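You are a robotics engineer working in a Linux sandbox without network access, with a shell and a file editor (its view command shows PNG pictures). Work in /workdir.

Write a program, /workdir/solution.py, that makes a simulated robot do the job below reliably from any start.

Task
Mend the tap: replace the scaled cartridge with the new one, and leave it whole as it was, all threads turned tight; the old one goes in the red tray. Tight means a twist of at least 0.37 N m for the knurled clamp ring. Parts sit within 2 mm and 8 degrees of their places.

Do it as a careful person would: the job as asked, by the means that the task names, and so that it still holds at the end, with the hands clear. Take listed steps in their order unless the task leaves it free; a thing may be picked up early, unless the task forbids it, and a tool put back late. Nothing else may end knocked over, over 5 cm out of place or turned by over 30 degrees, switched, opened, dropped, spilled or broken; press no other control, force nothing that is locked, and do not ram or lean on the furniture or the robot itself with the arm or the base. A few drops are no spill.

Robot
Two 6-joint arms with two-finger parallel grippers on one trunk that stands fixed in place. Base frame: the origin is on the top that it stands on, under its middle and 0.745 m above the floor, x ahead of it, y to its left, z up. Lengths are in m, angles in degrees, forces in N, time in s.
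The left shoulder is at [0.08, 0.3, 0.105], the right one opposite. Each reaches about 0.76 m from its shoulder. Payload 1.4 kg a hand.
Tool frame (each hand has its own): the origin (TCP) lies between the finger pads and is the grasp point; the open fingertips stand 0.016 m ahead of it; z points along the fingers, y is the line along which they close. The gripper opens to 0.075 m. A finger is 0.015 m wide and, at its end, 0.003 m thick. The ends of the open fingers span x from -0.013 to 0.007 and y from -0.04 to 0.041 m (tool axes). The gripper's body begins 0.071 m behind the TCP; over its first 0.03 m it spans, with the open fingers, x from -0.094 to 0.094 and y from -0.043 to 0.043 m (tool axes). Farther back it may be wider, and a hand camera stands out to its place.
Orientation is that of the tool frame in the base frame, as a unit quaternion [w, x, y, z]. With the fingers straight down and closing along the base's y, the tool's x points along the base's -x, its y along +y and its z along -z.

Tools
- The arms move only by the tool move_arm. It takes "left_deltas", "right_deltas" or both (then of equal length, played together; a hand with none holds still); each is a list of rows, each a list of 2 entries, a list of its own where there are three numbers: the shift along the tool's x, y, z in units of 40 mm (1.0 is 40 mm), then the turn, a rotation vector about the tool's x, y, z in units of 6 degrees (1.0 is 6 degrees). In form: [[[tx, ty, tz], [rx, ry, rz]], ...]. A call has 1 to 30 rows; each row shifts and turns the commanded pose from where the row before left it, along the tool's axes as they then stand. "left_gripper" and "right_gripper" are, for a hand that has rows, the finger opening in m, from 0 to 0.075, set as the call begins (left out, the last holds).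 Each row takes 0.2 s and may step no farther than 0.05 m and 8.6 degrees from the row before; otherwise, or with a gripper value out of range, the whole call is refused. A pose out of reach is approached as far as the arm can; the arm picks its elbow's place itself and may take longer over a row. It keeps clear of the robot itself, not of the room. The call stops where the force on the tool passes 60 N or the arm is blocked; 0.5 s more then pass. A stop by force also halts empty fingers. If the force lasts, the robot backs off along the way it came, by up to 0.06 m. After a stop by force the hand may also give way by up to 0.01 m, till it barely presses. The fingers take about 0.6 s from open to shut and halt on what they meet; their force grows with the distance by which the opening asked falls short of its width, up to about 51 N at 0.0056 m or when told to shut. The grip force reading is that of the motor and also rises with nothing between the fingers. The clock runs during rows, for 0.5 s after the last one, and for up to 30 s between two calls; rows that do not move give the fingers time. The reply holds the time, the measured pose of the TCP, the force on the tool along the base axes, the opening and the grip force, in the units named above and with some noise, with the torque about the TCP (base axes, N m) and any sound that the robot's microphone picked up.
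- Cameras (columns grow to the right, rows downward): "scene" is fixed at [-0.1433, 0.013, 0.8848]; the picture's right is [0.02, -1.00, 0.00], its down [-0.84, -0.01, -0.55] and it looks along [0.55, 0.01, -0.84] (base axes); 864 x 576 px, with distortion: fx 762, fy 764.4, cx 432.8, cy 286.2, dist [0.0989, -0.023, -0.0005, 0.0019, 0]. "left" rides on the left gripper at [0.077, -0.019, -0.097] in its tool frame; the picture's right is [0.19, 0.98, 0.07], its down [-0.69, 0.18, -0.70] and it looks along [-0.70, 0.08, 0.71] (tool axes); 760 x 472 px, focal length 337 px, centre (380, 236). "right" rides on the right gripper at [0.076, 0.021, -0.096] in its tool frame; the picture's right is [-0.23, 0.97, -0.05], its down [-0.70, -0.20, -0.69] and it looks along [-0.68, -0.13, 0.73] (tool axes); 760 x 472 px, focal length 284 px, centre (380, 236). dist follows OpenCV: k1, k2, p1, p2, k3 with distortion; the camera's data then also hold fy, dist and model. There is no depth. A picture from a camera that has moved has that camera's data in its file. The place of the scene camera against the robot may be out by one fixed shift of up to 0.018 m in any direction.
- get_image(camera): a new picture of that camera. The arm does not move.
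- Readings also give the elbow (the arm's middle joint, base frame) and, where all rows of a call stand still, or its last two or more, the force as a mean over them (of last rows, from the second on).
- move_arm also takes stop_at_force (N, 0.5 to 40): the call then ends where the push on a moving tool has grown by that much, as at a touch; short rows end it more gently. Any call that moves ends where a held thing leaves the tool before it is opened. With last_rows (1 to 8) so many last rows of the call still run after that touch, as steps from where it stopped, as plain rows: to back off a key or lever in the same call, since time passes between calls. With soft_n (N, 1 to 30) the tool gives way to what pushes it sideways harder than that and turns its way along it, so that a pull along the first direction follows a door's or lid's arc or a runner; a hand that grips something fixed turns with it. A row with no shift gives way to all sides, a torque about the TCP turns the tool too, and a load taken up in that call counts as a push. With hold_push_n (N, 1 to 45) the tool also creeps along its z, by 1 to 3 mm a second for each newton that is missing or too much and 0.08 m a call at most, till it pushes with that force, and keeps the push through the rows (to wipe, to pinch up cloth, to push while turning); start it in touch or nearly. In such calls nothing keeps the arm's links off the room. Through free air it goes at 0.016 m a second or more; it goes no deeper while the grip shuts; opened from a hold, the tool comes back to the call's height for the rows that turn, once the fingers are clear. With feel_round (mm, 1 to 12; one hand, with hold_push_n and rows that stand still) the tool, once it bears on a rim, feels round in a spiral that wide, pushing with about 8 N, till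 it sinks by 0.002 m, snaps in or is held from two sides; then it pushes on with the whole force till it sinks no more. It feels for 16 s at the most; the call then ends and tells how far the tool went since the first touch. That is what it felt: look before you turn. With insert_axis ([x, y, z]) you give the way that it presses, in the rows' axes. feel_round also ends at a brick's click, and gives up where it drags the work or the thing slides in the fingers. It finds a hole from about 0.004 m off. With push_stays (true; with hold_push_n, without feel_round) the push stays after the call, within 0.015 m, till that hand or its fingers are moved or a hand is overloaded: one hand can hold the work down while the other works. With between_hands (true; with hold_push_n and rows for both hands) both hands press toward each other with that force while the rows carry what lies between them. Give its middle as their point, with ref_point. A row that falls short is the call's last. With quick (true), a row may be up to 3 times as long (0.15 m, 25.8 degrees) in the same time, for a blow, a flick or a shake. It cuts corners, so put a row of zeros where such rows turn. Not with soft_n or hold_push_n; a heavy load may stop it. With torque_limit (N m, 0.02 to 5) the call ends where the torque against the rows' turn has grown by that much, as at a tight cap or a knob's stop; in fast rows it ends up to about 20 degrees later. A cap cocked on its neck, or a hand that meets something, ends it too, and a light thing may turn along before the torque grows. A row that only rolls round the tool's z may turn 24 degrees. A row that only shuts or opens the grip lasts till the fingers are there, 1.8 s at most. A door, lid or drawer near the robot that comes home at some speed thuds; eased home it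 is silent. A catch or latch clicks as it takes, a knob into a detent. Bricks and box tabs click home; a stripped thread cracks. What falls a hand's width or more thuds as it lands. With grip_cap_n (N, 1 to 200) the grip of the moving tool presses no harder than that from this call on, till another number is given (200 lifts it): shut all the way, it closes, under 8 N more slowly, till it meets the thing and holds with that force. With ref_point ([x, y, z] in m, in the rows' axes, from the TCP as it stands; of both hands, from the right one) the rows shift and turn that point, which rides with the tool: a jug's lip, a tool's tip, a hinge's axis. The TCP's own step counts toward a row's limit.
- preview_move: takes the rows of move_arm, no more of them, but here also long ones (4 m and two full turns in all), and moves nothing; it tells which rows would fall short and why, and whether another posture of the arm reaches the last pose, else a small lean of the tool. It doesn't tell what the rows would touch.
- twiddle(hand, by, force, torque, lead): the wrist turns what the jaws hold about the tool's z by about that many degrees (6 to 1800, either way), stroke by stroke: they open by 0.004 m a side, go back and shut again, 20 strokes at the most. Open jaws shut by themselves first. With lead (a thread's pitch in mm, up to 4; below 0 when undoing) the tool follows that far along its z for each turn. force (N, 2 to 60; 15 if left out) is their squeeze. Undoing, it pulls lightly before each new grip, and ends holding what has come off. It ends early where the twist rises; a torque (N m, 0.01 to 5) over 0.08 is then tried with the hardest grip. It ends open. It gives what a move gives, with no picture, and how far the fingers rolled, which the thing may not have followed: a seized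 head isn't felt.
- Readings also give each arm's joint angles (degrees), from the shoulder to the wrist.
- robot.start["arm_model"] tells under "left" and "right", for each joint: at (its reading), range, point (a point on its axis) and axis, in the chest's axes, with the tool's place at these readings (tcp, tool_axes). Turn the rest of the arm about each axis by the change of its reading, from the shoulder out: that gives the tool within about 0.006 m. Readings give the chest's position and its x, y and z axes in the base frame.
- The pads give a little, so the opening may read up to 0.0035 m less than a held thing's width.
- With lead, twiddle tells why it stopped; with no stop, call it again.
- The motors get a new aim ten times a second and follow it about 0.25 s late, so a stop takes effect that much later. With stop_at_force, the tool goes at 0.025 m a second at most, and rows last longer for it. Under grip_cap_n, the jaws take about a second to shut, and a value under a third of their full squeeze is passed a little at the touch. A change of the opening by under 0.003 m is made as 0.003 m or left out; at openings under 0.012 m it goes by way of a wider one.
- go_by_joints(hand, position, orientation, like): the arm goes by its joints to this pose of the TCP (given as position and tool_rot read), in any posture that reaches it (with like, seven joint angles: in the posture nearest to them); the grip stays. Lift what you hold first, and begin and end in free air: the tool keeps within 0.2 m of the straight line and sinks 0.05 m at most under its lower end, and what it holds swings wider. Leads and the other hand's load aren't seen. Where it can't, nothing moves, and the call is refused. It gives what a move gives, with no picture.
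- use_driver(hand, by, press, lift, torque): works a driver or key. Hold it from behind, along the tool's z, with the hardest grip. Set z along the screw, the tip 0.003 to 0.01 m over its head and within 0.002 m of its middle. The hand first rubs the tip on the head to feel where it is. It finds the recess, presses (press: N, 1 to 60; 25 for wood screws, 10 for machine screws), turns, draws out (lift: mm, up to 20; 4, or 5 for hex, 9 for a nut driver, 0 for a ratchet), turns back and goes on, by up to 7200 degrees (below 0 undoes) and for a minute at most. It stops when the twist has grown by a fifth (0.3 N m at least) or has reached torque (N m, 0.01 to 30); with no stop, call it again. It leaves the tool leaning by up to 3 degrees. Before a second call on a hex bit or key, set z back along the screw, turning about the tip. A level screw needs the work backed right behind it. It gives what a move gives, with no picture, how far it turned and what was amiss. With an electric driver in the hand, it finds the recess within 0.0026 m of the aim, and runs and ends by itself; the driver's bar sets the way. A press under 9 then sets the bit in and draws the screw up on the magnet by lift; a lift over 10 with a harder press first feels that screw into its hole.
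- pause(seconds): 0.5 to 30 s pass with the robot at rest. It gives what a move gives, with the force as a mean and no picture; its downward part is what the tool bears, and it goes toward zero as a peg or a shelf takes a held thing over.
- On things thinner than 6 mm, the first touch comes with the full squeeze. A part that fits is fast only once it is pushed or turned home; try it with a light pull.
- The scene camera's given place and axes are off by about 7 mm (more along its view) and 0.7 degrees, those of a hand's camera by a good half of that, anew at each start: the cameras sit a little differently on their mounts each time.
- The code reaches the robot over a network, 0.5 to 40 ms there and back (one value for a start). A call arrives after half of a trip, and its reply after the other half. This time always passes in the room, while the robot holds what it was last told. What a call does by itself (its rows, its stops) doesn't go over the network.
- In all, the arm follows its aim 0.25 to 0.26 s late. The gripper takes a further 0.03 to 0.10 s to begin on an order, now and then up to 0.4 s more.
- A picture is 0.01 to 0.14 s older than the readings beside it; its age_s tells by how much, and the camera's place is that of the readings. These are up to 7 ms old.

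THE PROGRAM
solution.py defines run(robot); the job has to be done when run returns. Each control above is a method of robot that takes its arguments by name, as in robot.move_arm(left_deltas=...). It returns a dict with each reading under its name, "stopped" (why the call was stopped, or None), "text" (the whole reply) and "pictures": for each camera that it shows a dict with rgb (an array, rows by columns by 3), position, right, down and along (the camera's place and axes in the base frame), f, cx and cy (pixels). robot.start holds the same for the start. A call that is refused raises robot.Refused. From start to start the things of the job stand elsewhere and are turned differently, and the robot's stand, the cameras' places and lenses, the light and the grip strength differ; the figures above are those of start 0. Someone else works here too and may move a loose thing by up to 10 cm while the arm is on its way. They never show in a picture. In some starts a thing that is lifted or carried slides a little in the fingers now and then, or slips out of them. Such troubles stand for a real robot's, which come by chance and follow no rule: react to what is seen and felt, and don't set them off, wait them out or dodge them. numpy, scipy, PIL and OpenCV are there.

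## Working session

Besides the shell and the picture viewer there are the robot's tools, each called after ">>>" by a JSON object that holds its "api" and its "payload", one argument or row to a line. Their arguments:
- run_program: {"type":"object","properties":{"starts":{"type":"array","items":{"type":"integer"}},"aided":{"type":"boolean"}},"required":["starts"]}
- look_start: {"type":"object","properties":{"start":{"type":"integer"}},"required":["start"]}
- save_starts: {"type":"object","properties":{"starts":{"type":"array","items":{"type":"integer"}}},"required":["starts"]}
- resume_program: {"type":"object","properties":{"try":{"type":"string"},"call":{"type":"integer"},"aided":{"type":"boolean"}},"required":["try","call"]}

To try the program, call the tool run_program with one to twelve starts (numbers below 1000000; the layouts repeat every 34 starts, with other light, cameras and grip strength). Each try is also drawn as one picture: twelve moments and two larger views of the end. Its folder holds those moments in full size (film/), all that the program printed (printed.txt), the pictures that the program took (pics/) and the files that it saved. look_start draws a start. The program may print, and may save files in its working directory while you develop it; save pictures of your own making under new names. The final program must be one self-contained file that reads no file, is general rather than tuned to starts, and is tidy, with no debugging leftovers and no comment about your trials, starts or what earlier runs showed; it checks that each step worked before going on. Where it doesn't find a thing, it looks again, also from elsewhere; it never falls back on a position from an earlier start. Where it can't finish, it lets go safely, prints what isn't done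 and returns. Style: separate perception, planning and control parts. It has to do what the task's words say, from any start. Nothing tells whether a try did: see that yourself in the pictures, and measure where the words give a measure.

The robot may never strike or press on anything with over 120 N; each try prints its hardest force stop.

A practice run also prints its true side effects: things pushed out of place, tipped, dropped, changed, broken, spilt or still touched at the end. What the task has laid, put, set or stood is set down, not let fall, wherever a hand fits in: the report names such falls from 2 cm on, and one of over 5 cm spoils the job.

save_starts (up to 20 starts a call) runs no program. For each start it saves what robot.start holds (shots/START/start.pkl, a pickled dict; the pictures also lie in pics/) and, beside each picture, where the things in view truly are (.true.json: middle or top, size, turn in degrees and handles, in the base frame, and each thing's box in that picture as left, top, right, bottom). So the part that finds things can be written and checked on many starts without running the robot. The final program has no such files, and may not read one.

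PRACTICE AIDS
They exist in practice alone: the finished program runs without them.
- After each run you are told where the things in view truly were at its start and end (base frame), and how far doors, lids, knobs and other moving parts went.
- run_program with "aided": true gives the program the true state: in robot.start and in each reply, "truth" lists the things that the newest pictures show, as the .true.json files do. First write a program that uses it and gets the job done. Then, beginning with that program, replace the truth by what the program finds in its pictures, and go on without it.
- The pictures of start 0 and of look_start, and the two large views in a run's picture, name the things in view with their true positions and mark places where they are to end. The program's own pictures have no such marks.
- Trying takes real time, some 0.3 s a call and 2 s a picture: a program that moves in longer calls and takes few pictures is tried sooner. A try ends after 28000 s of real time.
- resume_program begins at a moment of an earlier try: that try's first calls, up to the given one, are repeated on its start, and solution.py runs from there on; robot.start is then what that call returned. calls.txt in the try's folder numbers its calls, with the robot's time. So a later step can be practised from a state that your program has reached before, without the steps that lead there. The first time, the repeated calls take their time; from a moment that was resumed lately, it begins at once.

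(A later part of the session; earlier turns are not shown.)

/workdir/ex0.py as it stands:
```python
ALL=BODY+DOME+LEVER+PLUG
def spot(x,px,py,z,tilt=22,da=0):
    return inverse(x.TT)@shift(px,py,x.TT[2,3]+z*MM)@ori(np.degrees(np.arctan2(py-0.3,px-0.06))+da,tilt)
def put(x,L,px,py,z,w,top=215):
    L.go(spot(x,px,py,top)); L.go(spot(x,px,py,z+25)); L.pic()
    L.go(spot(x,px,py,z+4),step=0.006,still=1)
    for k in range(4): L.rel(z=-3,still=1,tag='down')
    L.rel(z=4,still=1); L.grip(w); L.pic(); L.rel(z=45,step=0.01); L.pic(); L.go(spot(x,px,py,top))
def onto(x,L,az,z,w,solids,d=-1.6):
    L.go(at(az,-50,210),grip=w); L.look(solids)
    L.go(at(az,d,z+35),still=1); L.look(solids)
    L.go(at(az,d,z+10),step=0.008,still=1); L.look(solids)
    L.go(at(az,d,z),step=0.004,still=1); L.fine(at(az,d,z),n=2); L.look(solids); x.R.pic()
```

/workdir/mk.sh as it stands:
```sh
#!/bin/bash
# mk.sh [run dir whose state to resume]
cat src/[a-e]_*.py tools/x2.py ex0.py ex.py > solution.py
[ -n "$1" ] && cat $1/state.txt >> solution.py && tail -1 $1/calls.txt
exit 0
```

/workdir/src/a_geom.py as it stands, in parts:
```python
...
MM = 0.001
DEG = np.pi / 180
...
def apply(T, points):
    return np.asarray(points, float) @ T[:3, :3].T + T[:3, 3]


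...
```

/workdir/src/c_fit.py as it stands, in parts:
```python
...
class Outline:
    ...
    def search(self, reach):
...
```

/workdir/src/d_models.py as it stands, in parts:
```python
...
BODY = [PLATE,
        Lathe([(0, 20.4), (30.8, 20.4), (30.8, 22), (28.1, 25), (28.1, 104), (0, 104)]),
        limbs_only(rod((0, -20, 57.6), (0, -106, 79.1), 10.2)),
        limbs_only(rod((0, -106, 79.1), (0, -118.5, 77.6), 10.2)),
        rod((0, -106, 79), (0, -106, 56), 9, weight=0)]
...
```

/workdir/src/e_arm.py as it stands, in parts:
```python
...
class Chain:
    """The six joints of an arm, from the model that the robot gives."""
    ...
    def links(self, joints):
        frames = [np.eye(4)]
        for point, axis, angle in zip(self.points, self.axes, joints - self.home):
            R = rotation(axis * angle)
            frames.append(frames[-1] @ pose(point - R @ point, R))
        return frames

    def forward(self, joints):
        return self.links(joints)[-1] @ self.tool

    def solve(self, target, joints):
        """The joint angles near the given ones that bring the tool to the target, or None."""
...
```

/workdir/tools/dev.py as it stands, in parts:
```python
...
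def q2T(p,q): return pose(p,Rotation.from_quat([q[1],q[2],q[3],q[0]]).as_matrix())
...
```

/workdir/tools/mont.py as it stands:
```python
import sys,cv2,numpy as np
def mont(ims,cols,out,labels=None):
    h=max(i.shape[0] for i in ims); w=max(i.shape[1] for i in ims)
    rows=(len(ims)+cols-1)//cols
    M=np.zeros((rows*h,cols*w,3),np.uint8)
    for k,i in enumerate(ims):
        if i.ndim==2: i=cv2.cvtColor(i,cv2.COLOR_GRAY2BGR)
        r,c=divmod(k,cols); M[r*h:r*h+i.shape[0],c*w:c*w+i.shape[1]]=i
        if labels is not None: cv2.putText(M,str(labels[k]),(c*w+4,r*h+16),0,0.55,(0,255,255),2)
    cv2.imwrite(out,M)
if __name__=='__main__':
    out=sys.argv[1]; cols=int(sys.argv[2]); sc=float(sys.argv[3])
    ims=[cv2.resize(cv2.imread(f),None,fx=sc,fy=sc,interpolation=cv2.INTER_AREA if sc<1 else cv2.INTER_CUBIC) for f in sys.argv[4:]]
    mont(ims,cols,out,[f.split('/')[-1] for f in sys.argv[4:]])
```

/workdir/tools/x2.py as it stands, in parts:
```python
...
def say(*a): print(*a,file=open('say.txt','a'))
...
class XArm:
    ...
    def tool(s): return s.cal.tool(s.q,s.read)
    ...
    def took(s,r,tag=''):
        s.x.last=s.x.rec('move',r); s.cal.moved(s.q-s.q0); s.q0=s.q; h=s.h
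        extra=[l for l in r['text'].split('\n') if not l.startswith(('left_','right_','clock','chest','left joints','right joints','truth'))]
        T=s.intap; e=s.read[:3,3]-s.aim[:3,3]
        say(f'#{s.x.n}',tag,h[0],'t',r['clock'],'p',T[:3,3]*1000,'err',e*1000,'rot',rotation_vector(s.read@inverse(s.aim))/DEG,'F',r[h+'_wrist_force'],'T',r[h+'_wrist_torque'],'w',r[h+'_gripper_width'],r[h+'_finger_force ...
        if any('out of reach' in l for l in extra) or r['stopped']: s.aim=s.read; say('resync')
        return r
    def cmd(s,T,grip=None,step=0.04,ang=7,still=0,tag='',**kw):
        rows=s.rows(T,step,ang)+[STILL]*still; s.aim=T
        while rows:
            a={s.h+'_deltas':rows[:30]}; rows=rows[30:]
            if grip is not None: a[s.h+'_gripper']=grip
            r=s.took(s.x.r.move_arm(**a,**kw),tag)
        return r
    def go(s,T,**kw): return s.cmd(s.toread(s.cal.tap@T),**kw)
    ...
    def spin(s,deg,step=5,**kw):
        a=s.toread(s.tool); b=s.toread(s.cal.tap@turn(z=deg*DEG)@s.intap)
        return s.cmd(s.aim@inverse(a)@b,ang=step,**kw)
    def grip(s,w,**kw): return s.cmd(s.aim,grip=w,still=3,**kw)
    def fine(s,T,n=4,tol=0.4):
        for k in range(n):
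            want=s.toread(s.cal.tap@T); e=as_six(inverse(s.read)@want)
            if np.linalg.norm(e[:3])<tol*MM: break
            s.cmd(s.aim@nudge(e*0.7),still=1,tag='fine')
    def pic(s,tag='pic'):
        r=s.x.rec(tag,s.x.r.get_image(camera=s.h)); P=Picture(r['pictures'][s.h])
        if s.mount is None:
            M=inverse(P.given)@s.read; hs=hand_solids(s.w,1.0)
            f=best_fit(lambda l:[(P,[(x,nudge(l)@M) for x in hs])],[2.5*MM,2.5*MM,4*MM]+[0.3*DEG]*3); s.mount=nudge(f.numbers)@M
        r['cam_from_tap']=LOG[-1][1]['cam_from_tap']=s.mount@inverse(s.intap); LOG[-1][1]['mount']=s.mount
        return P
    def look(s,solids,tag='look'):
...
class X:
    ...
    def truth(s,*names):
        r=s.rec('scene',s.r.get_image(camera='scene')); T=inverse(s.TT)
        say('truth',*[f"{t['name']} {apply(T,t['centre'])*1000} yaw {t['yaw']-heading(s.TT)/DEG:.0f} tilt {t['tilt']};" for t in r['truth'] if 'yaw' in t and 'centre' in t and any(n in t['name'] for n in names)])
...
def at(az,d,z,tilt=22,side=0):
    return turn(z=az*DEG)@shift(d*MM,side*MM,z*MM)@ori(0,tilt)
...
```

View /workdir/view/a.png

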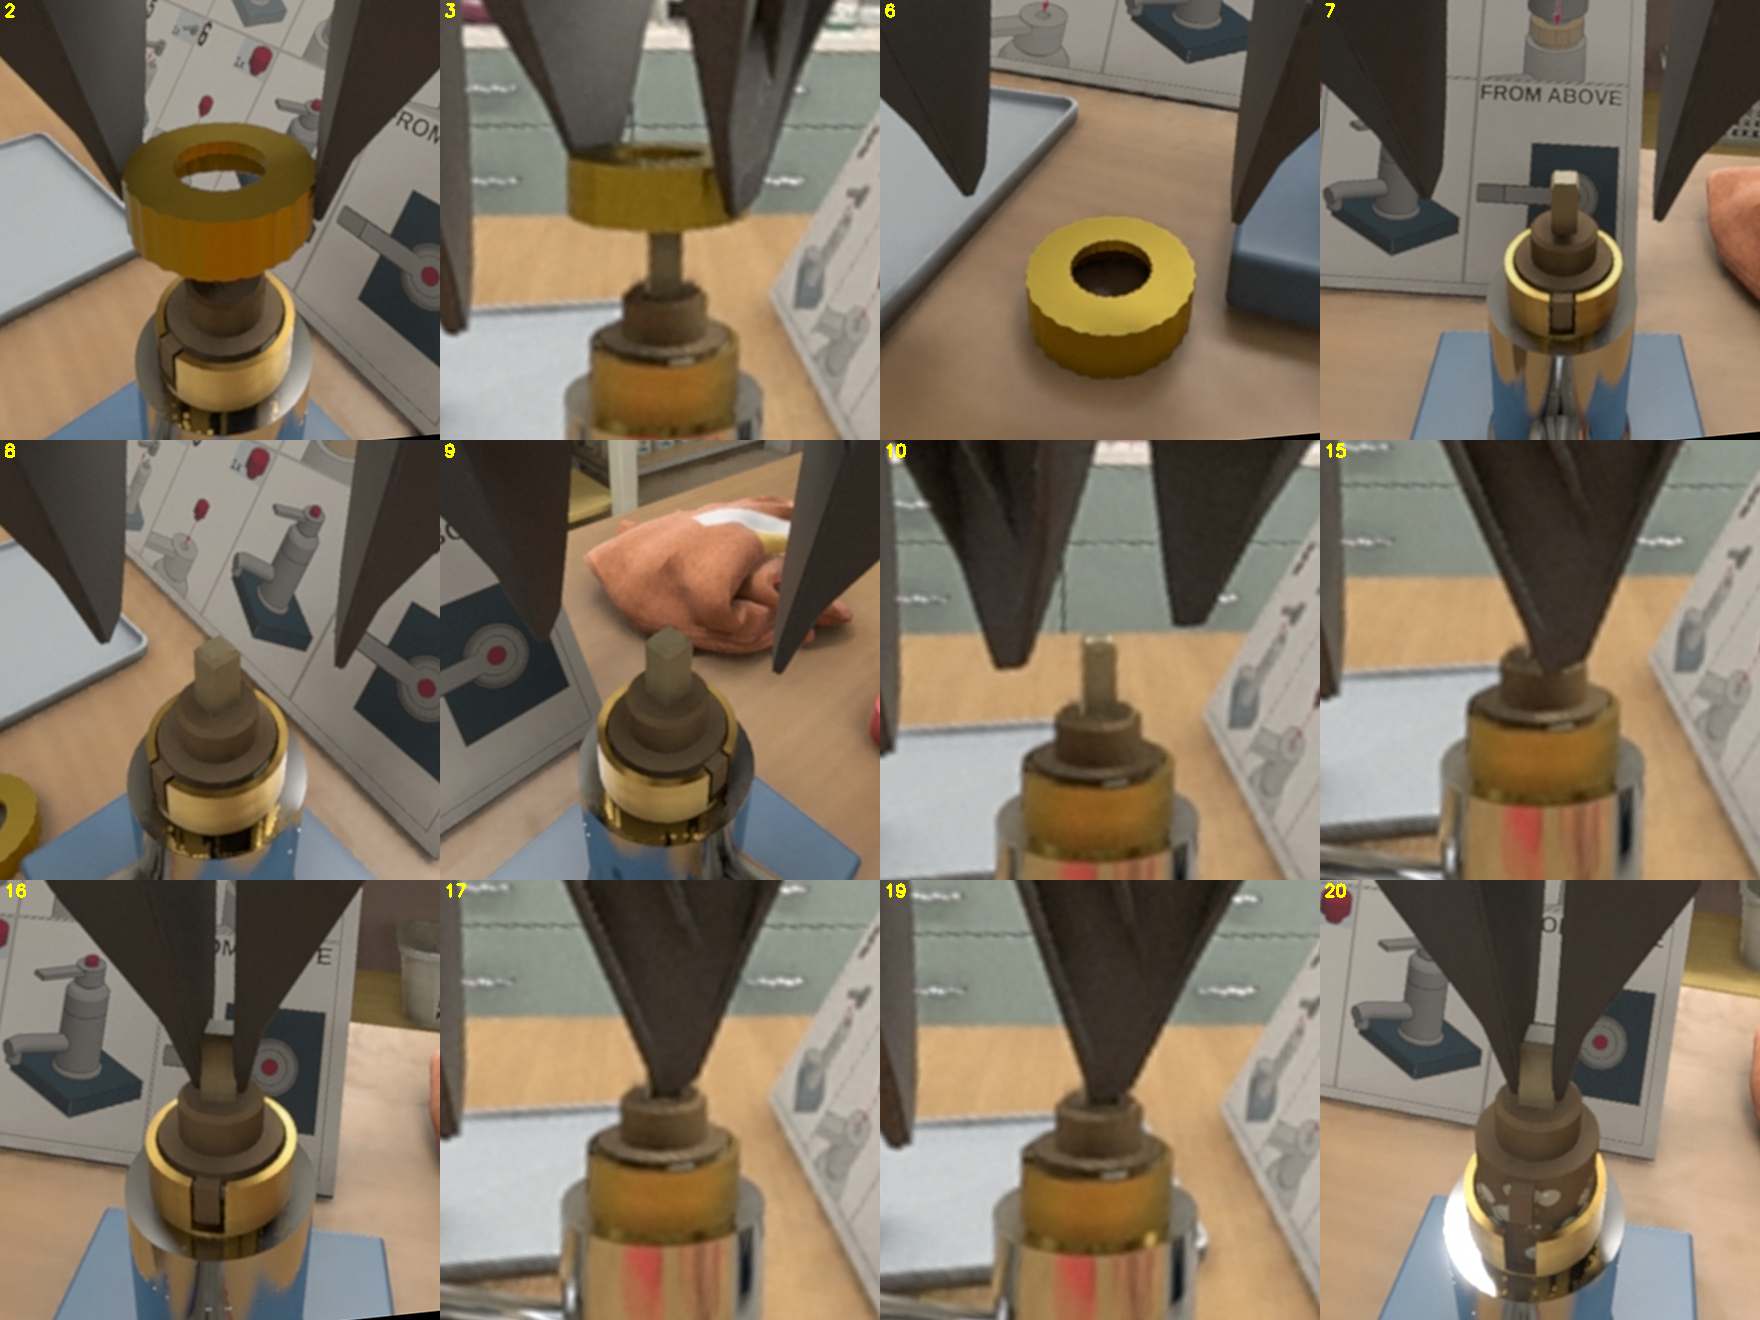

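```bash
cd /workdir
cat > /tmp/k.py <<'E'
exec(open('/workdir/tools/dev.py').read())
import re
rows=[]
for run in ['006_start0','007_start0','008_start0','012_start0']:
    L=pickle.load(open(f'/workdir/runs/{run}/log.pkl','rb'))
    c=Chain(L[0][1],'left')
    mv=[r for t,r in L if t=='move']
    lines=[l for l in open(f'/workdir/runs/{run}/say.txt') if ' err ' in l]
    assert len(mv)==len(lines)
    for r,l in zip(mv,lines):
        if ' l t ' not in l: continue
        g=lambda k:np.array(re.search(k+r' \[([^\]]*)\]',l).group(1).split(),float)
        read=q2T(r['left_position'],r['left_tool_rot']); q=np.array(r['left_joint angles'])[c.used]*DEG
        e=np.r_[g('err')*MM,g('rot')*DEG]
        fr=c.links(q); tool=fr[-1]@c.tool
        axes=np.array([F[:3,:3]@a for F,a in zip(fr,c.axes)]); arms=np.array([tool[:3,3]-apply(F,p) for F,p in zip(fr,c.points)])
        J=np.c_[np.cross(axes,arms),axes].T
        dq=np.linalg.solve(J,e); tau=J.T@np.r_[r['left_wrist_force'],r['left_wrist_torque']]
        rows.append((dq,tau,'pull' in l or 'down' in l,l[:12]))
    del L
dq=np.array([r[0] for r in rows]); tau=np.array([r[1] for r in rows]); m=np.array([r[2] for r in rows])
for i in range(6):
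    A=np.c_[dq[:,i],np.ones(len(dq))]; k=np.linalg.lstsq(A,tau[:,i],rcond=None)[0]
    print(i,'K',k,'resid',np.std(tau[:,i]-A@k).round(3),'range dq deg',dq[:,i].min()/DEG,dq[:,i].max()/DEG,'free sd',np.std(dq[~m,i])/DEG, 'corr',np.corrcoef(dq[:,i],tau[:,i])[0,1].round(2))
for r in rows:
    if 'pull' in r[3]: print(r[3],r[0]/DEG,r[1])
E
python3 /tmp/k.py
```

```text
0 K [15.34  0.02] resid 0.207 range dq deg -0.5236065634502791 0.5085285603231068 free sd 0.1875018974062777 corr 0.21
1 K [69.47  0.03] resid 0.678 range dq deg -1.5852981507247175 4.450155834763733 free sd 0.6612855211964502 corr 0.86
2 K [77.44  0.38] resid 0.691 range dq deg -1.7190058006595987 3.152194191555441 free sd 0.6186885135923785 corr 0.86
3 K [-6.15  0.16] resid 0.445 range dq deg -2.0583089935438945 3.5802512940804743 free sd 0.5274328155945267 corr -0.21
4 K [ 1.86 -0.02] resid 0.105 range dq deg -0.4598483737041488 1.3442201066564556 free sd 0.3207443399636826 corr 0.1
5 K [3.82 0.  ] resid 0.053 range dq deg -0.8197965597977639 0.8363575754133649 free sd 0.29617449435376164 corr 0.31
#31 pull l t [-0.1   0.22  0.42 -0.21 -0.42 -0.23] [ 0.3   0.59  0.69  0.28 -0.16  0.06]
#32 pull l t [-0.01  0.51  0.43 -0.16 -0.26 -0.1 ] [ 0.06  0.33  0.32  0.08 -0.08  0.01]
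#33 pull l t [-0.07  0.69  0.57 -0.26 -0.35 -0.13] [-0.26  0.65  0.68  0.19  0.06  0.05]
#34 pull l t [ 0.04  0.85  0.76 -0.41 -0.23 -0.07] [ 0.22  1.05  1.19  0.41 -0.13  0.02]
#35 pull l t [-0.05  1.19  0.7  -0.26 -0.29 -0.24] [ 0.49  1.42  1.25  0.22 -0.22  0.07]
#36 pull l t [ 0.03  1.3   0.87 -0.39 -0.21 -0.09] [-0.2   1.17  1.13  0.24  0.07 -0.02]
#37 pull l t [-0.01  1.05  0.74 -0.37 -0.35 -0.17] [-0.01  0.17  0.3   0.15  0.01 -0.02]
#38 pull l t [-0.1   1.01 -0.06  0.12 -0.34 -0.28] [-0.09  0.53  0.2  -0.16  0.04  0.01]
#39 pull l t [-0.04  0.97 -0.16  0.12 -0.27 -0.13] [ 0.15  0.13  0.22  0.13 -0.11  0.04]
#40 pull l t [-0.02  0.58 -0.13  0.12 -0.21 -0.14] [-0.2   0.66  0.65  0.19  0.09 -0.03]
#74 pull l t [ 0.07  0.31  0.63 -0.72  0.14  0.11] [0.1  1.03 0.93 0.2  0.06 0.03]
#75 pull l t [ 0.07  0.59  1.1  -1.05  0.24  0.29] [ 0.12  2.39  2.22  0.42  0.11 -0.04]
#76 pull l t [ 0.05  1.35  0.9  -0.76  0.03  0.15] [ 0.19  1.78  1.78  0.33 -0.21  0.12]
#77 pull l t [ 0.02  1.81  1.12 -0.88  0.03  0.12] [-0.23  3.31  2.74  0.18 -0.06  0.11]
#78 pull l t [-0.01  2.1   1.58 -1.26 -0.04  0.12] [-0.04  4.05  3.37  0.34 -0.06  0.02]
#79 pull l t [-0.    2.71  1.53 -1.11 -0.02  0.12] [-0.11  4.67  4.01  0.48 -0.19  0.1 ]
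#80 pull l t [-0.03  3.19  1.72 -1.15 -0.08  0.11] [-0.23  4.2   3.48  0.27 -0.06  0.07]
#81 pull l t [-0.06  1.27  0.61 -0.31 -0.24  0.06] [-0.35  1.08  1.18  0.37  0.15 -0.05]
#82 pull l t [-0.15  0.9   0.13  0.18 -0.31  0.1 ] [ 0.27  0.54  0.47  0.05 -0.11  0.04]
#83 pull l t [-0.02  0.63  0.29  0.15 -0.13  0.15] [-0.04  0.27  0.36  0.13  0.   -0.04]
#84 pull l t [-0.09  0.44  0.26  0.08 -0.17  0.1 ] [-0.24  0.5   0.74  0.37  0.12 -0.05]
#85 pull l t [-0.22  0.3  -0.08  0.36 -0.42  0.08] [-0.02  0.9   1.12  0.48 -0.02  0.01]
#123 pull l  [ 0.3   0.54 -0.04 -0.15  0.13  0.39] [ 0.27  0.32  0.37  0.12 -0.17  0.05]
#124 pull l  [ 0.35  0.63 -0.04 -0.03  0.27  0.48] [ 0.07  0.45  0.58  0.23 -0.03  0.01]
#125 pull l  [ 0.35  0.67 -0.01 -0.09  0.22  0.4 ] [ 0.03  0.41  0.46  0.14 -0.   -0.06]
#313 pull l  [-0.03  0.5   0.63 -0.86  0.37 -0.23] [ 0.04  0.9   1.21  0.47 -0.01  0.02]
#314 pull l  [-0.03  0.88  0.96 -1.22  0.36 -0.11] [-0.19  2.02  2.16  0.61  0.11 -0.03]
#315 pull l  [-0.05  1.15  1.45 -1.69  0.36 -0.13] [ 0.08  2.54  2.46  0.49 -0.03 -0.01]
#316 pull l  [-0.01  1.75  1.43 -1.65  0.42 -0.21] [-0.11  2.92  2.59  0.36  0.05  0.02]
#317 pull l  [-0.05  1.93  2.   -2.05  0.34 -0.22] [ 0.36  3.64  3.43  0.7  -0.14  0.02]
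#318 pull l  [-0.03  2.48  2.1  -2.06  0.43 -0.23] [ 0.45  4.1   3.67  0.57 -0.16  0.04]
#319 pull l  [ 0.04  2.86  2.4  -1.87  0.39 -0.03] [-0.19  4.    3.55  0.53  0.05 -0.06]
#320 pull l  [-0.06  3.25  2.66 -1.47  0.32 -0.09] [ 0.3   4.41  3.71  0.32 -0.18  0.05]
```

```bash
cd /workdir
python3 - <<'E'
s=open('tools/x2.py').read()
s=s.replace("    def grip(s,w","""    def jac(s,q):
        c=s.chain; fr=c.links(q); tool=fr[-1]@c.tool
        axes=np.array([F[:3,:3]@a for F,a in zip(fr,c.axes)]); arms=np.array([tool[:3,3]-apply(F,p) for F,p in zip(fr,c.points)])
        return np.c_[np.cross(axes,arms),axes].T
    def loaded(s,T,w):
        q=s.chain.solve(T,s.q); return s.chain.forward(q+s.jac(q).T@np.array(w,float)/np.array([80,80,80,30,30,10.]))
    def dq(s): return (s.chain.solve(s.aim,s.q)-s.chain.solve(s.read,s.q))/DEG
    def sync(s):
        T=s.read; q=Rotation.from_matrix(T[:3,:3]).as_quat(); s.aim=T
        s.took(s.x.r.go_by_joints(hand=s.h,position=T[:3,3].tolist(),orientation=[q[3],*q[:3]],like=list(s.x.last[s.h+'_joint angles'])),'sync')
    def grip(s,w""")
s=s.replace("'w',r[h+'_gripper_width']","'dq',s.dq(),'w',r[h+'_gripper_width']").replace("'T',r[h+'_wrist_torque'],","'T',r[h+'_wrist_torque'],")
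open('tools/x2.py','w').write(s)
E
cat >> ex0.py <<'E'
def press(x,R,P=15,lean=40,r=48):
    ar=x.az(R); R.sync()
    R.go(at(ar,-135,150,38),grip=0.0); R.look(BODY); R.go(at(ar,-90,80,lean),still=1); R.look(BODY); R.go(at(ar,-r-8,48,lean),still=1); R.look(BODY)
    R.go(at(ar,-r-8,30,lean),step=0.005,still=1); T=R.read
    for f in (0.3,0.6,1): R.cmd(R.loaded(T,[0,0,-P*f,0,0,0]),step=0.01,still=1,tag='press')
    R.pic()
E
cat > ex.py <<'E'
def steps(x,L,R):
    az=x.az(L)
    L.grip(0.064); L.sync()
    L.go(at(az,-1.6,135),still=1); L.look(BODY)
    press(x,R); x.truth('basin')
    L.go(at(az+45,-1.6,128),still=1); L.look(BODY); L.fine(at(az+45,-1.6,128),n=2); x.truth('basin')
    L.grip(0.0)
    for k in range(30):
        r=L.spin(-3,still=1,tag='spin')
        if k%2: x.truth('clamp','basin')
    L.pic()
E
./mk.sh runs/009_start0
```

```text
191 153.0 s get_image
```

>>> {"api": "resume_program", "payload": {
  "try": "009_start0",
  "call": 191,
  "aided": true
}}

```text
start 0: the program ran to its end; ended at 199 s after 69 calls; force stops 0; side effects: mt knurled ring is still touched; picture: runs/013_start0/film.png
truly, at the start (base frame, m): spare basin mixer middle [0.307, 0.074, 0.055], turned -125.0 degrees; new cartridge middle [0.359, 0.284, 0.033], turned -17.0 degrees; dome cover middle [0.333, 0.056, 0.115], turned -125.0 degrees; mixer lever middle [0.306, 0.075, 0.152], turned -125.0 degrees; lever plug middle [0.333, 0.056, 0.162], turned -125.0 degrees; red tray top [0.148, -0.054, -0.001], turned -131.0 degrees; grey spares tray middle [0.431, 0.299, 0.001], turned -123.0 degrees; orange t-shirt middle [0.337, -0.19, 0.017], its own corners (two of the hem, then the upper outer ends) [[0.39, -0.205, -0.002], [0.33, -0.192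, -0.004], [0.352, -0.121, -0.004], [0.296, -0.306, -0.004]], the middle of its top edge [0.279, -0.187, -0.003], 22% lying open; mixer leaflet middle [0.59, 0.073, 0.127], turned -128.0 degrees; red tray middle [0.148, -0.054, 0.009], turned -131.0 degrees
truly, at the end (base frame, m): spare basin mixer middle [0.308, 0.078, 0.055], turned -124.0 degrees; new cartridge middle [0.359, 0.284, 0.033], turned -17.0 degrees; knurled clamp ring middle [0.335, 0.06, 0.114], turned 179.0 degrees; dome cover middle [0.249, 0.306, 0.011], turned -82.0 degrees; mixer lever middle [0.232, 0.39, 0.012], turned -57.0 degrees; lever plug middle [0.27, 0.186, 0.003], turned -112.0 degrees; scaled cartridge middle [0.333, 0.061, 0.115], turned -124.0 degrees; red tray top [0.148, -0.054, -0.001], turned -131.0 degrees; red tray middle [0.148, -0.054, 0.009], turned -131.0 degrees; orange t-shirt middle [0.337, -0.19, 0.017], its own corners (two of the hem, then the upper outer ends) [[0.39, -0.205, -0.002], [0.33, -0.192, -0.004], [0.352, -0.121, -0.004], [0.296, -0.306, -0.004]], the middle of its top edge [0.279, -0.187, -0.003], 22% lying open; mixer leaflet middle [0.59, 0.073, 0.127], turned -128.0 degrees; grey spares tray middle [0.431, 0.299, 0.001], turned -123.0 degrees
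```

```bash
cd /workdir; cat runs/013_start0/say.txt | sed 's/spare basin mixer//; s/knurled clamp//; s/  */ /g' | cut -c1-260; ls runs/013_start0/film runs/013_start0/pics | head -60 | tr '\n' ' '
```

```text
#192 l t 154.5 p [ 1.1 -9.9 132.6] err [-22. 18.2 63.3] rot [-1.4 -2. -1.3] F [-1.9, 2.3, -1.5] T [-0.08, -0.09, -0.23] dq [-0.7 9.3 1.9 -8.5 -0.4 0.7] w 0.0642 0.3
#193 sync l t 155.3 p [ 1. -10.3 132.9] err [-0.3 0.3 0.3] rot [ 0.2 0.1 -0.3] F [1.6, -2.7, 1.2] T [-0.02, 0.0, -0.07] dq [-0. -0. 0.1 -0.1 -0. 0.3] w 0.0643 0.0
#194 l t 158.1 p [ -0.5 -2.7 132.9] err [-0.5 0.9 -2.2] rot [0.5 0.3 0.2] F [0.0, -0.2, 0.3] T [0.0, 0.03, 0.04] dq [-0. -0.3 0. -0.3 -0.3 -0.2] w 0.0642 0.0
#195 look left sup 0.65 n 280 change [-1.7 0.1 0.7 0.1 -0. 0.5] p [ -0.4 -0.9 132.9]
#196 sync r t 159.1 p [138.9 -4. 189. ] err [-0.3 -0.1 0.1] rot [-0. 0.1 0. ] F [0.7, -0.8, 0.3] T [0.01, 0.01, -0.02] dq [-0. -0. 0.1 -0.2 0. -0. ] w 0.075 0.0
#197 r t 160.4 p [135.4 -5.6 150.7] err [ 0.1 -0.7 0.7] rot [-0.4 -0.1 -0. ] F [0.3, 0.9, 0.4] T [-0.05, 0.0, 0.03] dq [-0.1 -0.1 0.3 -0.5 -0.3 0.1] w 0.0 36.1
#198 look right sup 0.54 n 615 change [ 0.9 -1.2 -0.5 0.2 0.2 0.2] p [136.5 -4.4 150.5]
#199 r t 162.0 p [89.8 -3.4 83.4] err [ 0.2 -0.7 2.8] rot [-0.2 -0.1 -0.2] F [-0.8, 0.1, 1.1] T [0.03, -0.01, 0.0] dq [-0.1 0.2 0.5 -0.8 -0.4 -0.1] w 0.0 35.9
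#200 look right sup 0.56 n 566 change [ 2.5 -1.3 0.7 -0.3 0.1 0. ] p [91.3 -2.2 81.2]
#201 r t 163.2 p [77.3 -1.3 45.4] err [-10.3 -18.6 -3.2] rot [-2.6 1.7 0.4] F [-3.2, -6.7, -0.2] T [0.34, -0.23, 0.04] dq [ 0.4 2.4 -1.8 -3.7 0.5 0.6] w 0.0 35.0 right hand out of reach, approached as far as the arm can: row 2 (row 2: the arm would meet the ot
resync
#202 look right sup 0.56 n 439 change [ 2.4 0.4 1. -0. 0.4 -0.1] p [78.6 -1.7 43.2]
#203 r t 164.4 p [78.3 -2.1 43.1] err [-11.6 -19.3 12.1] rot [-3.3 1.9 0. ] F [-3.1, -6.2, 0.1] T [0.39, -0.2, 0.06] dq [ 0.1 4. 0.7 -8.4 -0.1 0.3] w 0.0 36.0 right hand out of reach, approached as far as the arm can: row 2 (row 2: the arm would meet the other
resync
#204 press r t 165.2 p [78.3 -2.1 42.5] err [ 6.8 9.3 15.3] rot [ 2.6 -1.9 -0. ] F [-3.7, -7.5, 1.1] T [0.55, -0.43, 0.05] dq [ 0. 1. 1.2 1. -0.1 0. ] w 0.0 35.6 right hand out of reach, approached as far as the arm can: row 1 (row 1: the arm would meet the ot
resync
#205 press r t 165.9 p [78.2 -2.1 42.6] err [14. 19.1 30.5] rot [ 5.2 -3.8 -0. ] F [-3.9, -6.5, 0.8] T [0.58, -0.35, 0.06] dq [ 0. 2.2 2.3 2. -0.2 0.1] w 0.0 35.6 right hand out of reach, approached as far as the arm can: row 1 (row 1: the arm would meet the o
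resync
#206 press r t 166.7 p [78.2 -2.1 42.6] err [24.3 33.2 49.4] rot [ 8.7 -6.5 0. ] F [-3.2, -6.9, 1.4] T [0.59, -0.38, 0.04] dq [ 0. 3.8 3.8 3.3 -0.3 0.2] w 0.0 35.8 right hand out of reach, approached as far as the arm can: row 1 (row 1: the arm would meet the 
resync
truth [ -1.5 -32.8 60. ] yaw 0 tilt 0;
#209 l t 168.6 p [ -3.5 -11.4 131.3] err [-5.8 9.6 2.2] rot [ 2.3 0.2 -13.7] F [-0.1, 3.2, 1.5] T [-0.14, 0.1, -0.23] dq [ 1. 2.3 -2.1 1.6 4.1 14.7] w 0.064 0.0 left hand out of reach, approached as far as the arm can: row 6 (row 6: the arm would meet the othe
resync
#210 look left sup 0.59 n 298 change [-0.5 -0.9 -0.1 0.3 0.1 0.7] p [ -2.8 -10.6 131.6]
#211 fine l t 169.6 p [ -2.8 -10.6 131.6] err [-4.3 6.2 2.1] rot [ 1.6 0.2 -10. ] F [-1.1, 4.1, -1.0] T [-0.15, 0.02, -0.18] dq [ 0.7 1.6 -1.3 1. 3. 10.6] w 0.064 0.1 left hand out of reach, approached as far as the arm can: row 1 (row 1: the arm would meet th
resync
#212 fine l t 170.3 p [ -2.8 -10.7 131.6] err [-4.3 6.2 1.7] rot [ 1.6 0.2 -10. ] F [-1.2, 3.5, 0.4] T [-0.13, 0.07, -0.18] dq [ 0.7 1.5 -1.3 1. 3. 10.5] w 0.064 0.1 left hand out of reach, approached as far as the arm can: row 1 (row 1: the arm would meet the
resync
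truth [ -3.7 -33.1 60. ] yaw 1 tilt 0;
#214 l t 171.9 p [ 1.6 -7.5 130.9] err [ 0. -5.6 -0.3] rot [-0.6 -0.1 0.2] F [-1.2, 2.1, -0.1] T [-0.03, 0.04, -0.03] dq [-0.5 -0.5 0.4 0.4 0.1 -0.8] w 0.0493 51.2
#215 spin l t 172.9 p [ 1. -7.4 130.9] err [ 0.5 -5.6 -0.3] rot [-1. 0.2 3.3] F [-0.5, 1.0, 1.9] T [-0.01, 0.06, 0.0] dq [-0.5 -0.7 0.7 -0.2 -0.7 -3.9] w 0.0493 50.6
#216 spin l t 173.8 p [ 1. -7.5 130.9] err [ 0.4 -5.9 -0.4] rot [-1. 0.5 4.5] F [-2.1, 2.5, 1.9] T [-0.48, -0.06, 0.01] dq [-0.6 -1. 1.1 -0.6 -1. -5.2] w 0.0493 50.9
truth [ -3.7 -33.1 60. ] yaw 1 tilt 0; ring [ -4.4 -0.7 119. ] yaw -8 tilt 0;
#218 spin l t 174.9 p [ -0.1 -7.6 131.1] err [ 0.7 -5.5 -0.2] rot [-1.1 0.5 4.5] F [1.1, 0.1, 2.5] T [-0.29, 0.12, 0.07] dq [-0.5 -0.9 1. -0.5 -1. -5.1] w 0.0493 51.2
#219 spin l t 175.8 p [ -0.6 -7.9 131.1] err [ 0.6 -5.2 -0.1] rot [-1. 0.5 4.4] F [-0.6, 0.3, 3.2] T [-0.34, 0.09, 0.02] dq [-0.5 -0.9 0.9 -0.4 -1.1 -4.9] w 0.0493 50.8
truth [ -3.7 -33.1 60. ] yaw 1 tilt 0; ring [ -4.4 -0.7 119. ] yaw -14 tilt 0;
#221 spin l t 176.8 p [ -1.2 -8. 131.3] err [ 0.7 -5.1 0. ] rot [-1.1 0.5 4.8] F [0.0, -0.9, 2.7] T [-0.28, 0.1, 0.13] dq [-0.4 -0.8 0.8 -0.3 -1.1 -5.3] w 0.0493 50.5
#222 spin l t 177.8 p [ -0.9 -8.1 131.2] err [ 0.1 -5.6 -0.1] rot [-1. 0.7 4.6] F [-0.3, 1.7, 3.8] T [-0.3, 0.14, 0.08] dq [-0.5 -0.9 1. -0.5 -1.1 -5.2] w 0.0493 50.9
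truth [ -3.7 -33.1 60. ] yaw 1 tilt 0; ring [ -4.4 -0.7 119. ] yaw -20 tilt 0;
#224 spin l t 178.8 p [ -1.4 -8.4 131.1] err [-0.1 -5.5 -0.2] rot [-1. 0.8 4.8] F [0.1, 0.7, 2.9] T [-0.38, 0.16, 0.01] dq [-0.5 -0.9 0.9 -0.4 -1.1 -5.4] w 0.0493 50.2
#225 spin l t 179.8 p [ -2.3 -8. 131. ] err [ 0.4 -5.3 -0.2] rot [-1.1 0.6 4.6] F [-0.9, -1.6, 3.0] T [-0.27, 0.12, 0.07] dq [-0.5 -0.7 0.7 -0. -1.1 -5.1] w 0.0493 50.7
truth [ -3.7 -33.1 60. ] yaw 1 tilt 0; ring [ -4.4 -0.7 119. ] yaw -26 tilt 0;
#227 spin l t 180.8 p [ -2.6 -8.1 130.9] err [ 0.2 -5.2 -0.4] rot [-1. 0.7 4.6] F [-1.9, 2.1, 2.6] T [-0.38, 0.09, -0.01] dq [-0.5 -0.8 0.7 -0.1 -1.1 -5.1] w 0.0493 50.9
#228 spin l t 181.8 p [ -2.6 -8.2 130.9] err [-0.2 -5.5 -0.4] rot [-1.2 0.6 4.7] F [-1.1, 1.9, 2.2] T [-0.31, 0.25, 0.07] dq [-0.5 -0.5 0.4 0.3 -1.2 -5.3] w 0.0493 50.7
truth [ -3.7 -33.1 60. ] yaw 1 tilt 0; ring [ -4.4 -0.7 119. ] yaw -31 tilt 0;
#230 spin l t 182.8 p [ -3.7 -8.4 131.1] err [-0.1 -4.7 -0.2] rot [-1.1 0.7 4.6] F [0.1, 1.8, 1.2] T [-0.29, 0.16, 0.05] dq [-0.4 -0.4 0.4 0.3 -1. -5.1] w 0.0493 50.6
#231 spin l t 183.8 p [ -4. -8.3 131.1] err [-0.3 -4.7 -0.2] rot [-1.1 0.8 4.6] F [-0.7, 0.9, 1.0] T [-0.28, 0.22, 0.07] dq [-0.4 -0.4 0.4 0.3 -1. -5.1] w 0.0493 51.2
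truth [ -3.7 -33.1 60. ] yaw 1 tilt 0; ring [ -4.4 -0.7 119. ] yaw -38 tilt 0;
#233 spin l t 184.8 p [ -4.1 -8.3 131.2] err [-0.6 -4.9 -0.1] rot [-1.3 0.6 5.2] F [0.4, 0.4, 2.2] T [-0.2, 0.3, 0.05] dq [-0.5 -0.2 -0. 0.7 -1.3 -5.7] w 0.0493 50.5
#234 spin l t 185.7 p [ -4. -8.4 131.1] err [-1.2 -5.3 -0.2] rot [-1.2 0.8 5.1] F [-0.6, 1.4, 1.8] T [-0.29, 0.38, 0.08] dq [-0.6 -0.2 0.1 0.7 -1.2 -5.7] w 0.0493 50.3
truth [ -3.7 -33.1 60. ] yaw 1 tilt 0; ring [ -4.4 -0.7 119. ] yaw -43 tilt 0;
#236 spin l t 186.7 p [ -4.6 -8.2 131. ] err [-1.1 -5.1 -0.3] rot [-1.4 0.8 5.2] F [-1.7, 2.0, 0.1] T [-0.23, 0.33, 0.13] dq [-0.5 -0.1 -0.2 0.9 -1.1 -5.8] w 0.0493 50.5
#237 spin l t 187.7 p [ -5.8 -7.9 130.7] err [-0.6 -4.5 -0.6] rot [-1.3 0.8 5. ] F [-4.2, 4.1, -0.9] T [-0.14, 0.27, 0.14] dq [-0.4 -0. -0.3 1.1 -0.9 -5.5] w 0.0493 50.3
truth [ -3.7 -33.1 60. ] yaw 1 tilt 0; ring [ -4.4 -0.7 119. ] yaw -49 tilt 0;
#239 spin l t 188.8 p [ -6.1 -7.8 130.6] err [-0.8 -4.4 -0.7] rot [-1.4 0.7 4.9] F [-0.6, 2.1, 0.4] T [-0.17, 0.27, 0.14] dq [-0.4 0.2 -0.6 1.4 -0.9 -5.4] w 0.0493 51.2
#240 spin l t 189.7 p [ -5.9 -7.7 130.8] err [-1.3 -4.7 -0.6] rot [-1.1 0.8 5. ] F [-0.5, 1.5, 1.5] T [-0.22, 0.38, 0.09] dq [-0.5 -0. -0.3 1.1 -1. -5.6] w 0.0493 51.2
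truth [ -3.7 -33.1 60. ] yaw 1 tilt 0; ring [ -4.4 -0.7 119. ] yaw -55 tilt 0;
#242 spin l t 190.7 p [ -6.5 -7.6 130.7] err [-1.4 -4.6 -0.7] rot [-1.4 0.9 6.6] F [-0.9, 1.6, 0.9] T [-0.13, 0.34, 0.13] dq [-0.5 0.3 -0.7 1.7 -1.4 -7.2] w 0.0493 50.5 the right forearm leant on something, up to 4 N
#243 spin l t 191.5 p [ -6.6 -7.7 130.6] err [-1.9 -4.7 -0.7] rot [-1.6 1.1 9.6] F [0.4, 0.5, 0.3] T [-0.18, 0.34, 0.17] dq [ -0.7 0.6 -1.2 2.3 -2.4 -10.3] w 0.0493 50.8 left hand out of reach, approached as far as the arm can: row 1 (row 1: the arm would meet
resync
truth [ -3.7 -33.1 60. ] yaw 1 tilt 0; ring [ -4.4 -0.7 119. ] yaw 304 tilt 0;
#245 spin l t 192.3 p [ -6.6 -7.7 130.6] err [-0.5 -0.3 0. ] rot [-0.2 0.2 3. ] F [-0.8, 1.8, 1.0] T [-0.16, 0.35, 0.17] dq [-0.2 0.2 -0.3 0.5 -1.1 -3.1] w 0.0493 50.3 left hand out of reach, approached as far as the arm can: row 1 (row 1: the arm would meet t
resync
#246 spin l t 193.1 p [ -6.6 -7.7 130.6] err [-0.5 -0.3 0. ] rot [-0.2 0.2 3. ] F [-0.6, 0.6, 1.0] T [-0.16, 0.34, 0.16] dq [-0.2 0.2 -0.3 0.5 -1.1 -3.1] w 0.0493 50.1 left hand out of reach, approached as far as the arm can: row 1 (row 1: the arm would meet t
resync
truth [ -3.7 -33.1 60. ] yaw 1 tilt 0; ring [ -4.4 -0.7 119. ] yaw 304 tilt 0;
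#248 spin l t 193.9 p [ -6.6 -7.7 130.6] err [-0.5 -0.3 0. ] rot [-0.2 0.2 3. ] F [-0.5, 1.0, 1.5] T [-0.21, 0.31, 0.13] dq [-0.2 0.2 -0.3 0.5 -1.1 -3.1] w 0.0493 51.2 left hand out of reach, approached as far as the arm can: row 1 (row 1: the arm would meet t
resync
#249 spin l t 194.6 p [ -6.6 -7.7 130.6] err [-0.5 -0.3 0. ] rot [-0.2 0.2 3. ] F [-1.2, 0.6, 1.5] T [-0.16, 0.34, 0.19] dq [-0.2 0.2 -0.3 0.5 -1.1 -3.1] w 0.0493 50.6 left hand out of reach, approached as far as the arm can: row 1 (row 1: the arm would meet t
resync
truth [ -3.7 -33.1 60. ] yaw 1 tilt 0; ring [ -4.4 -0.7 119. ] yaw 304 tilt 0;
#251 spin l t 195.4 p [ -6.6 -7.8 130.6] err [-0.5 -0.3 0. ] rot [-0.2 0.2 3. ] F [-0.3, 1.8, 2.0] T [-0.17, 0.35, 0.13] dq [-0.2 0.2 -0.3 0.5 -1.1 -3.1] w 0.0493 51.0 left hand out of reach, approached as far as the arm can: row 1 (row 1: the arm would meet t
resync
#252 spin l t 196.2 p [ -6.6 -7.8 130.6] err [-0.5 -0.3 0. ] rot [-0.2 0.2 3. ] F [-1.1, 1.5, 1.1] T [-0.16, 0.33, 0.13] dq [-0.2 0.2 -0.3 0.5 -1.1 -3.1] w 0.0493 50.6 left hand out of reach, approached as far as the arm can: row 1 (row 1: the arm would meet t
resync
truth [ -3.7 -33.1 60. ] yaw 1 tilt 0; ring [ -4.4 -0.7 119. ] yaw 304 tilt 0;
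#254 spin l t 197.0 p [ -6.6 -7.8 130.6] err [-0.5 -0.3 0. ] rot [-0.2 0.2 3. ] F [-0.9, 2.5, 2.2] T [-0.19, 0.35, 0.14] dq [-0.2 0.2 -0.3 0.5 -1.1 -3.1] w 0.0493 50.6 left hand out of reach, approached as far as the arm can: row 1 (row 1: the arm would meet t
resync
#255 spin l t 197.7 p [ -6.6 -7.8 130.6] err [-0.5 -0.3 0. ] rot [-0.2 0.2 3. ] F [-1.0, 1.9, 1.1] T [-0.24, 0.29, 0.13] dq [-0.2 0.2 -0.3 0.5 -1.1 -3.1] w 0.0493 50.9 left hand out of reach, approached as far as the arm can: row 1 (row 1: the arm would meet t
resync
truth [ -3.7 -33.1 60. ] yaw 1 tilt 0; ring [ -4.4 -0.7 119. ] yaw 304 tilt 0;
#257 spin l t 198.5 p [ -6.6 -7.8 130.5] err [-0.5 -0.3 0. ] rot [-0.2 0.2 3. ] F [-1.1, 1.8, 1.9] T [-0.18, 0.33, 0.14] dq [-0.2 0.2 -0.3 0.5 -1.1 -3.1] w 0.0493 50.7 left hand out of reach, approached as far as the arm can: row 1 (row 1: the arm would meet t
resync
#258 spin l t 199.3 p [ -6.6 -7.8 130.5] err [-0.5 -0.3 0. ] rot [-0.2 0.2 3. ] F [-1.4, 1.8, 1.8] T [-0.19, 0.29, 0.15] dq [-0.2 0.2 -0.3 0.5 -1.1 -3.1] w 0.0493 50.6 left hand out of reach, approached as far as the arm can: row 1 (row 1: the arm would meet t
resync
truth [ -3.7 -33.1 60. ] yaw 1 tilt 0; ring [ -4.4 -0.7 119. ] yaw 304 tilt 0;
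runs/013_start0/film: 00_153s.png 01_167s.png 02_170s.png 03_176s.png 04_180s.png 05_184s.png 06_186s.png 07_190s.png 08_193s.png 09_196s.png 10_198s.png 11_199s.png  runs/013_start0/pics: 223_right.json 223_right.png 227_left.json 227_left.png 230_right.json 230_right.png 233_right.json 233_right.png 235_right.json 235_right.png 240_right.json 240_right.png 241_scene.json 241_scene.png 243_left.json 243_left.png 246_scene.json 246_scene.png 250_scene.json 250_scene.png 253_scene.json 253_scene.png 256_scene.json 256_scene.png 259_scene.json 259_scene.png 262_scene.json 262_scene.png 265_scene.json 265_scene.png 268_scene.json 268_scene.png 271_scene.json 271_scene.png 274_scene.json 274_scene.png 277_scene.json 277_scene.png 280_scene.json 280_scene.png 283_scene.json 283_scene.png 286_scene.json 286_scene.png 289_scene.json 
```

```bash
cd /workdir && python3 - <<'E'
exec(open('/workdir/tools/dev.py').read())
P='runs/013_start0/pics/'
ims=[cv2.imread(P+f) for f in ['230_right.png','235_right.png','241_scene.png','246_scene.png']]
ims=[np.ascontiguousarray(i[::-1,::-1]) for i in ims[:2]]+[cv2.resize(i[110:410,200:683],(760,472)) for i in ims[2:]]
mont(ims,2,'view/a.png',list(range(4)))
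E
sed -n '30,34p' runs/013_start0/say.txt | cut -c1-10; grep -h "out of reach" runs/013_start0/say.txt | sed 's/.*approached/approached/' | sort | uniq -c | head; ls runs/013_start0/film/; python3 -c "
import cv2;print(cv2.imread('runs/013_start0/film/07_190s.png').shape)"
```

```text
#214  l t 
#215 spin 
#216 spin 
truth spar
#218 spin 
      2 approached as far as the arm can: row 1 (row 1: the arm would meet the other arm; short by 0.0 m and 3.0 degrees)
      6 approached as far as the arm can: row 1 (row 1: the arm would meet the other arm; short by 0.001 m and 3.0 degrees)
      2 approached as far as the arm can: row 1 (row 1: the arm would meet the other arm; short by 0.001 m and 3.0 degrees) the right forearm leant on something, up to 4 N
      1 approached as far as the arm can: row 1 (row 1: the arm would meet the other arm; short by 0.001 m and 3.0 degrees) the right forearm leant on something, up to 5 N
      2 approached as far as the arm can: row 1 (row 1: the arm would meet the other arm; short by 0.004 m and 5.0 degrees)
      1 approached as far as the arm can: row 1 (row 1: the arm would meet the other arm; short by 0.006 m and 1.0 degrees)
      1 approached as far as the arm can: row 1 (row 1: the arm would meet the other arm; short by 0.009 m and 2.0 degrees)
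      1 approached as far as the arm can: row 1 (row 1: the arm would meet the other arm; short by 0.01 m and 2.0 degrees)
      1 approached as far as the arm can: row 2 (row 2: the arm would meet the other arm; short by 0.005 m and 1.0 degrees)
      1 approached as far as the arm can: row 2 (row 2: the arm would meet the other arm; short by 0.007 m and 0.0 degrees)
00_153s.png
01_167s.png
02_170s.png
03_176s.png
04_180s.png
05_184s.png
06_186s.png
07_190s.png
08_193s.png
09_196s.png
10_198s.png
11_199s.png
(400, 640, 3)
```

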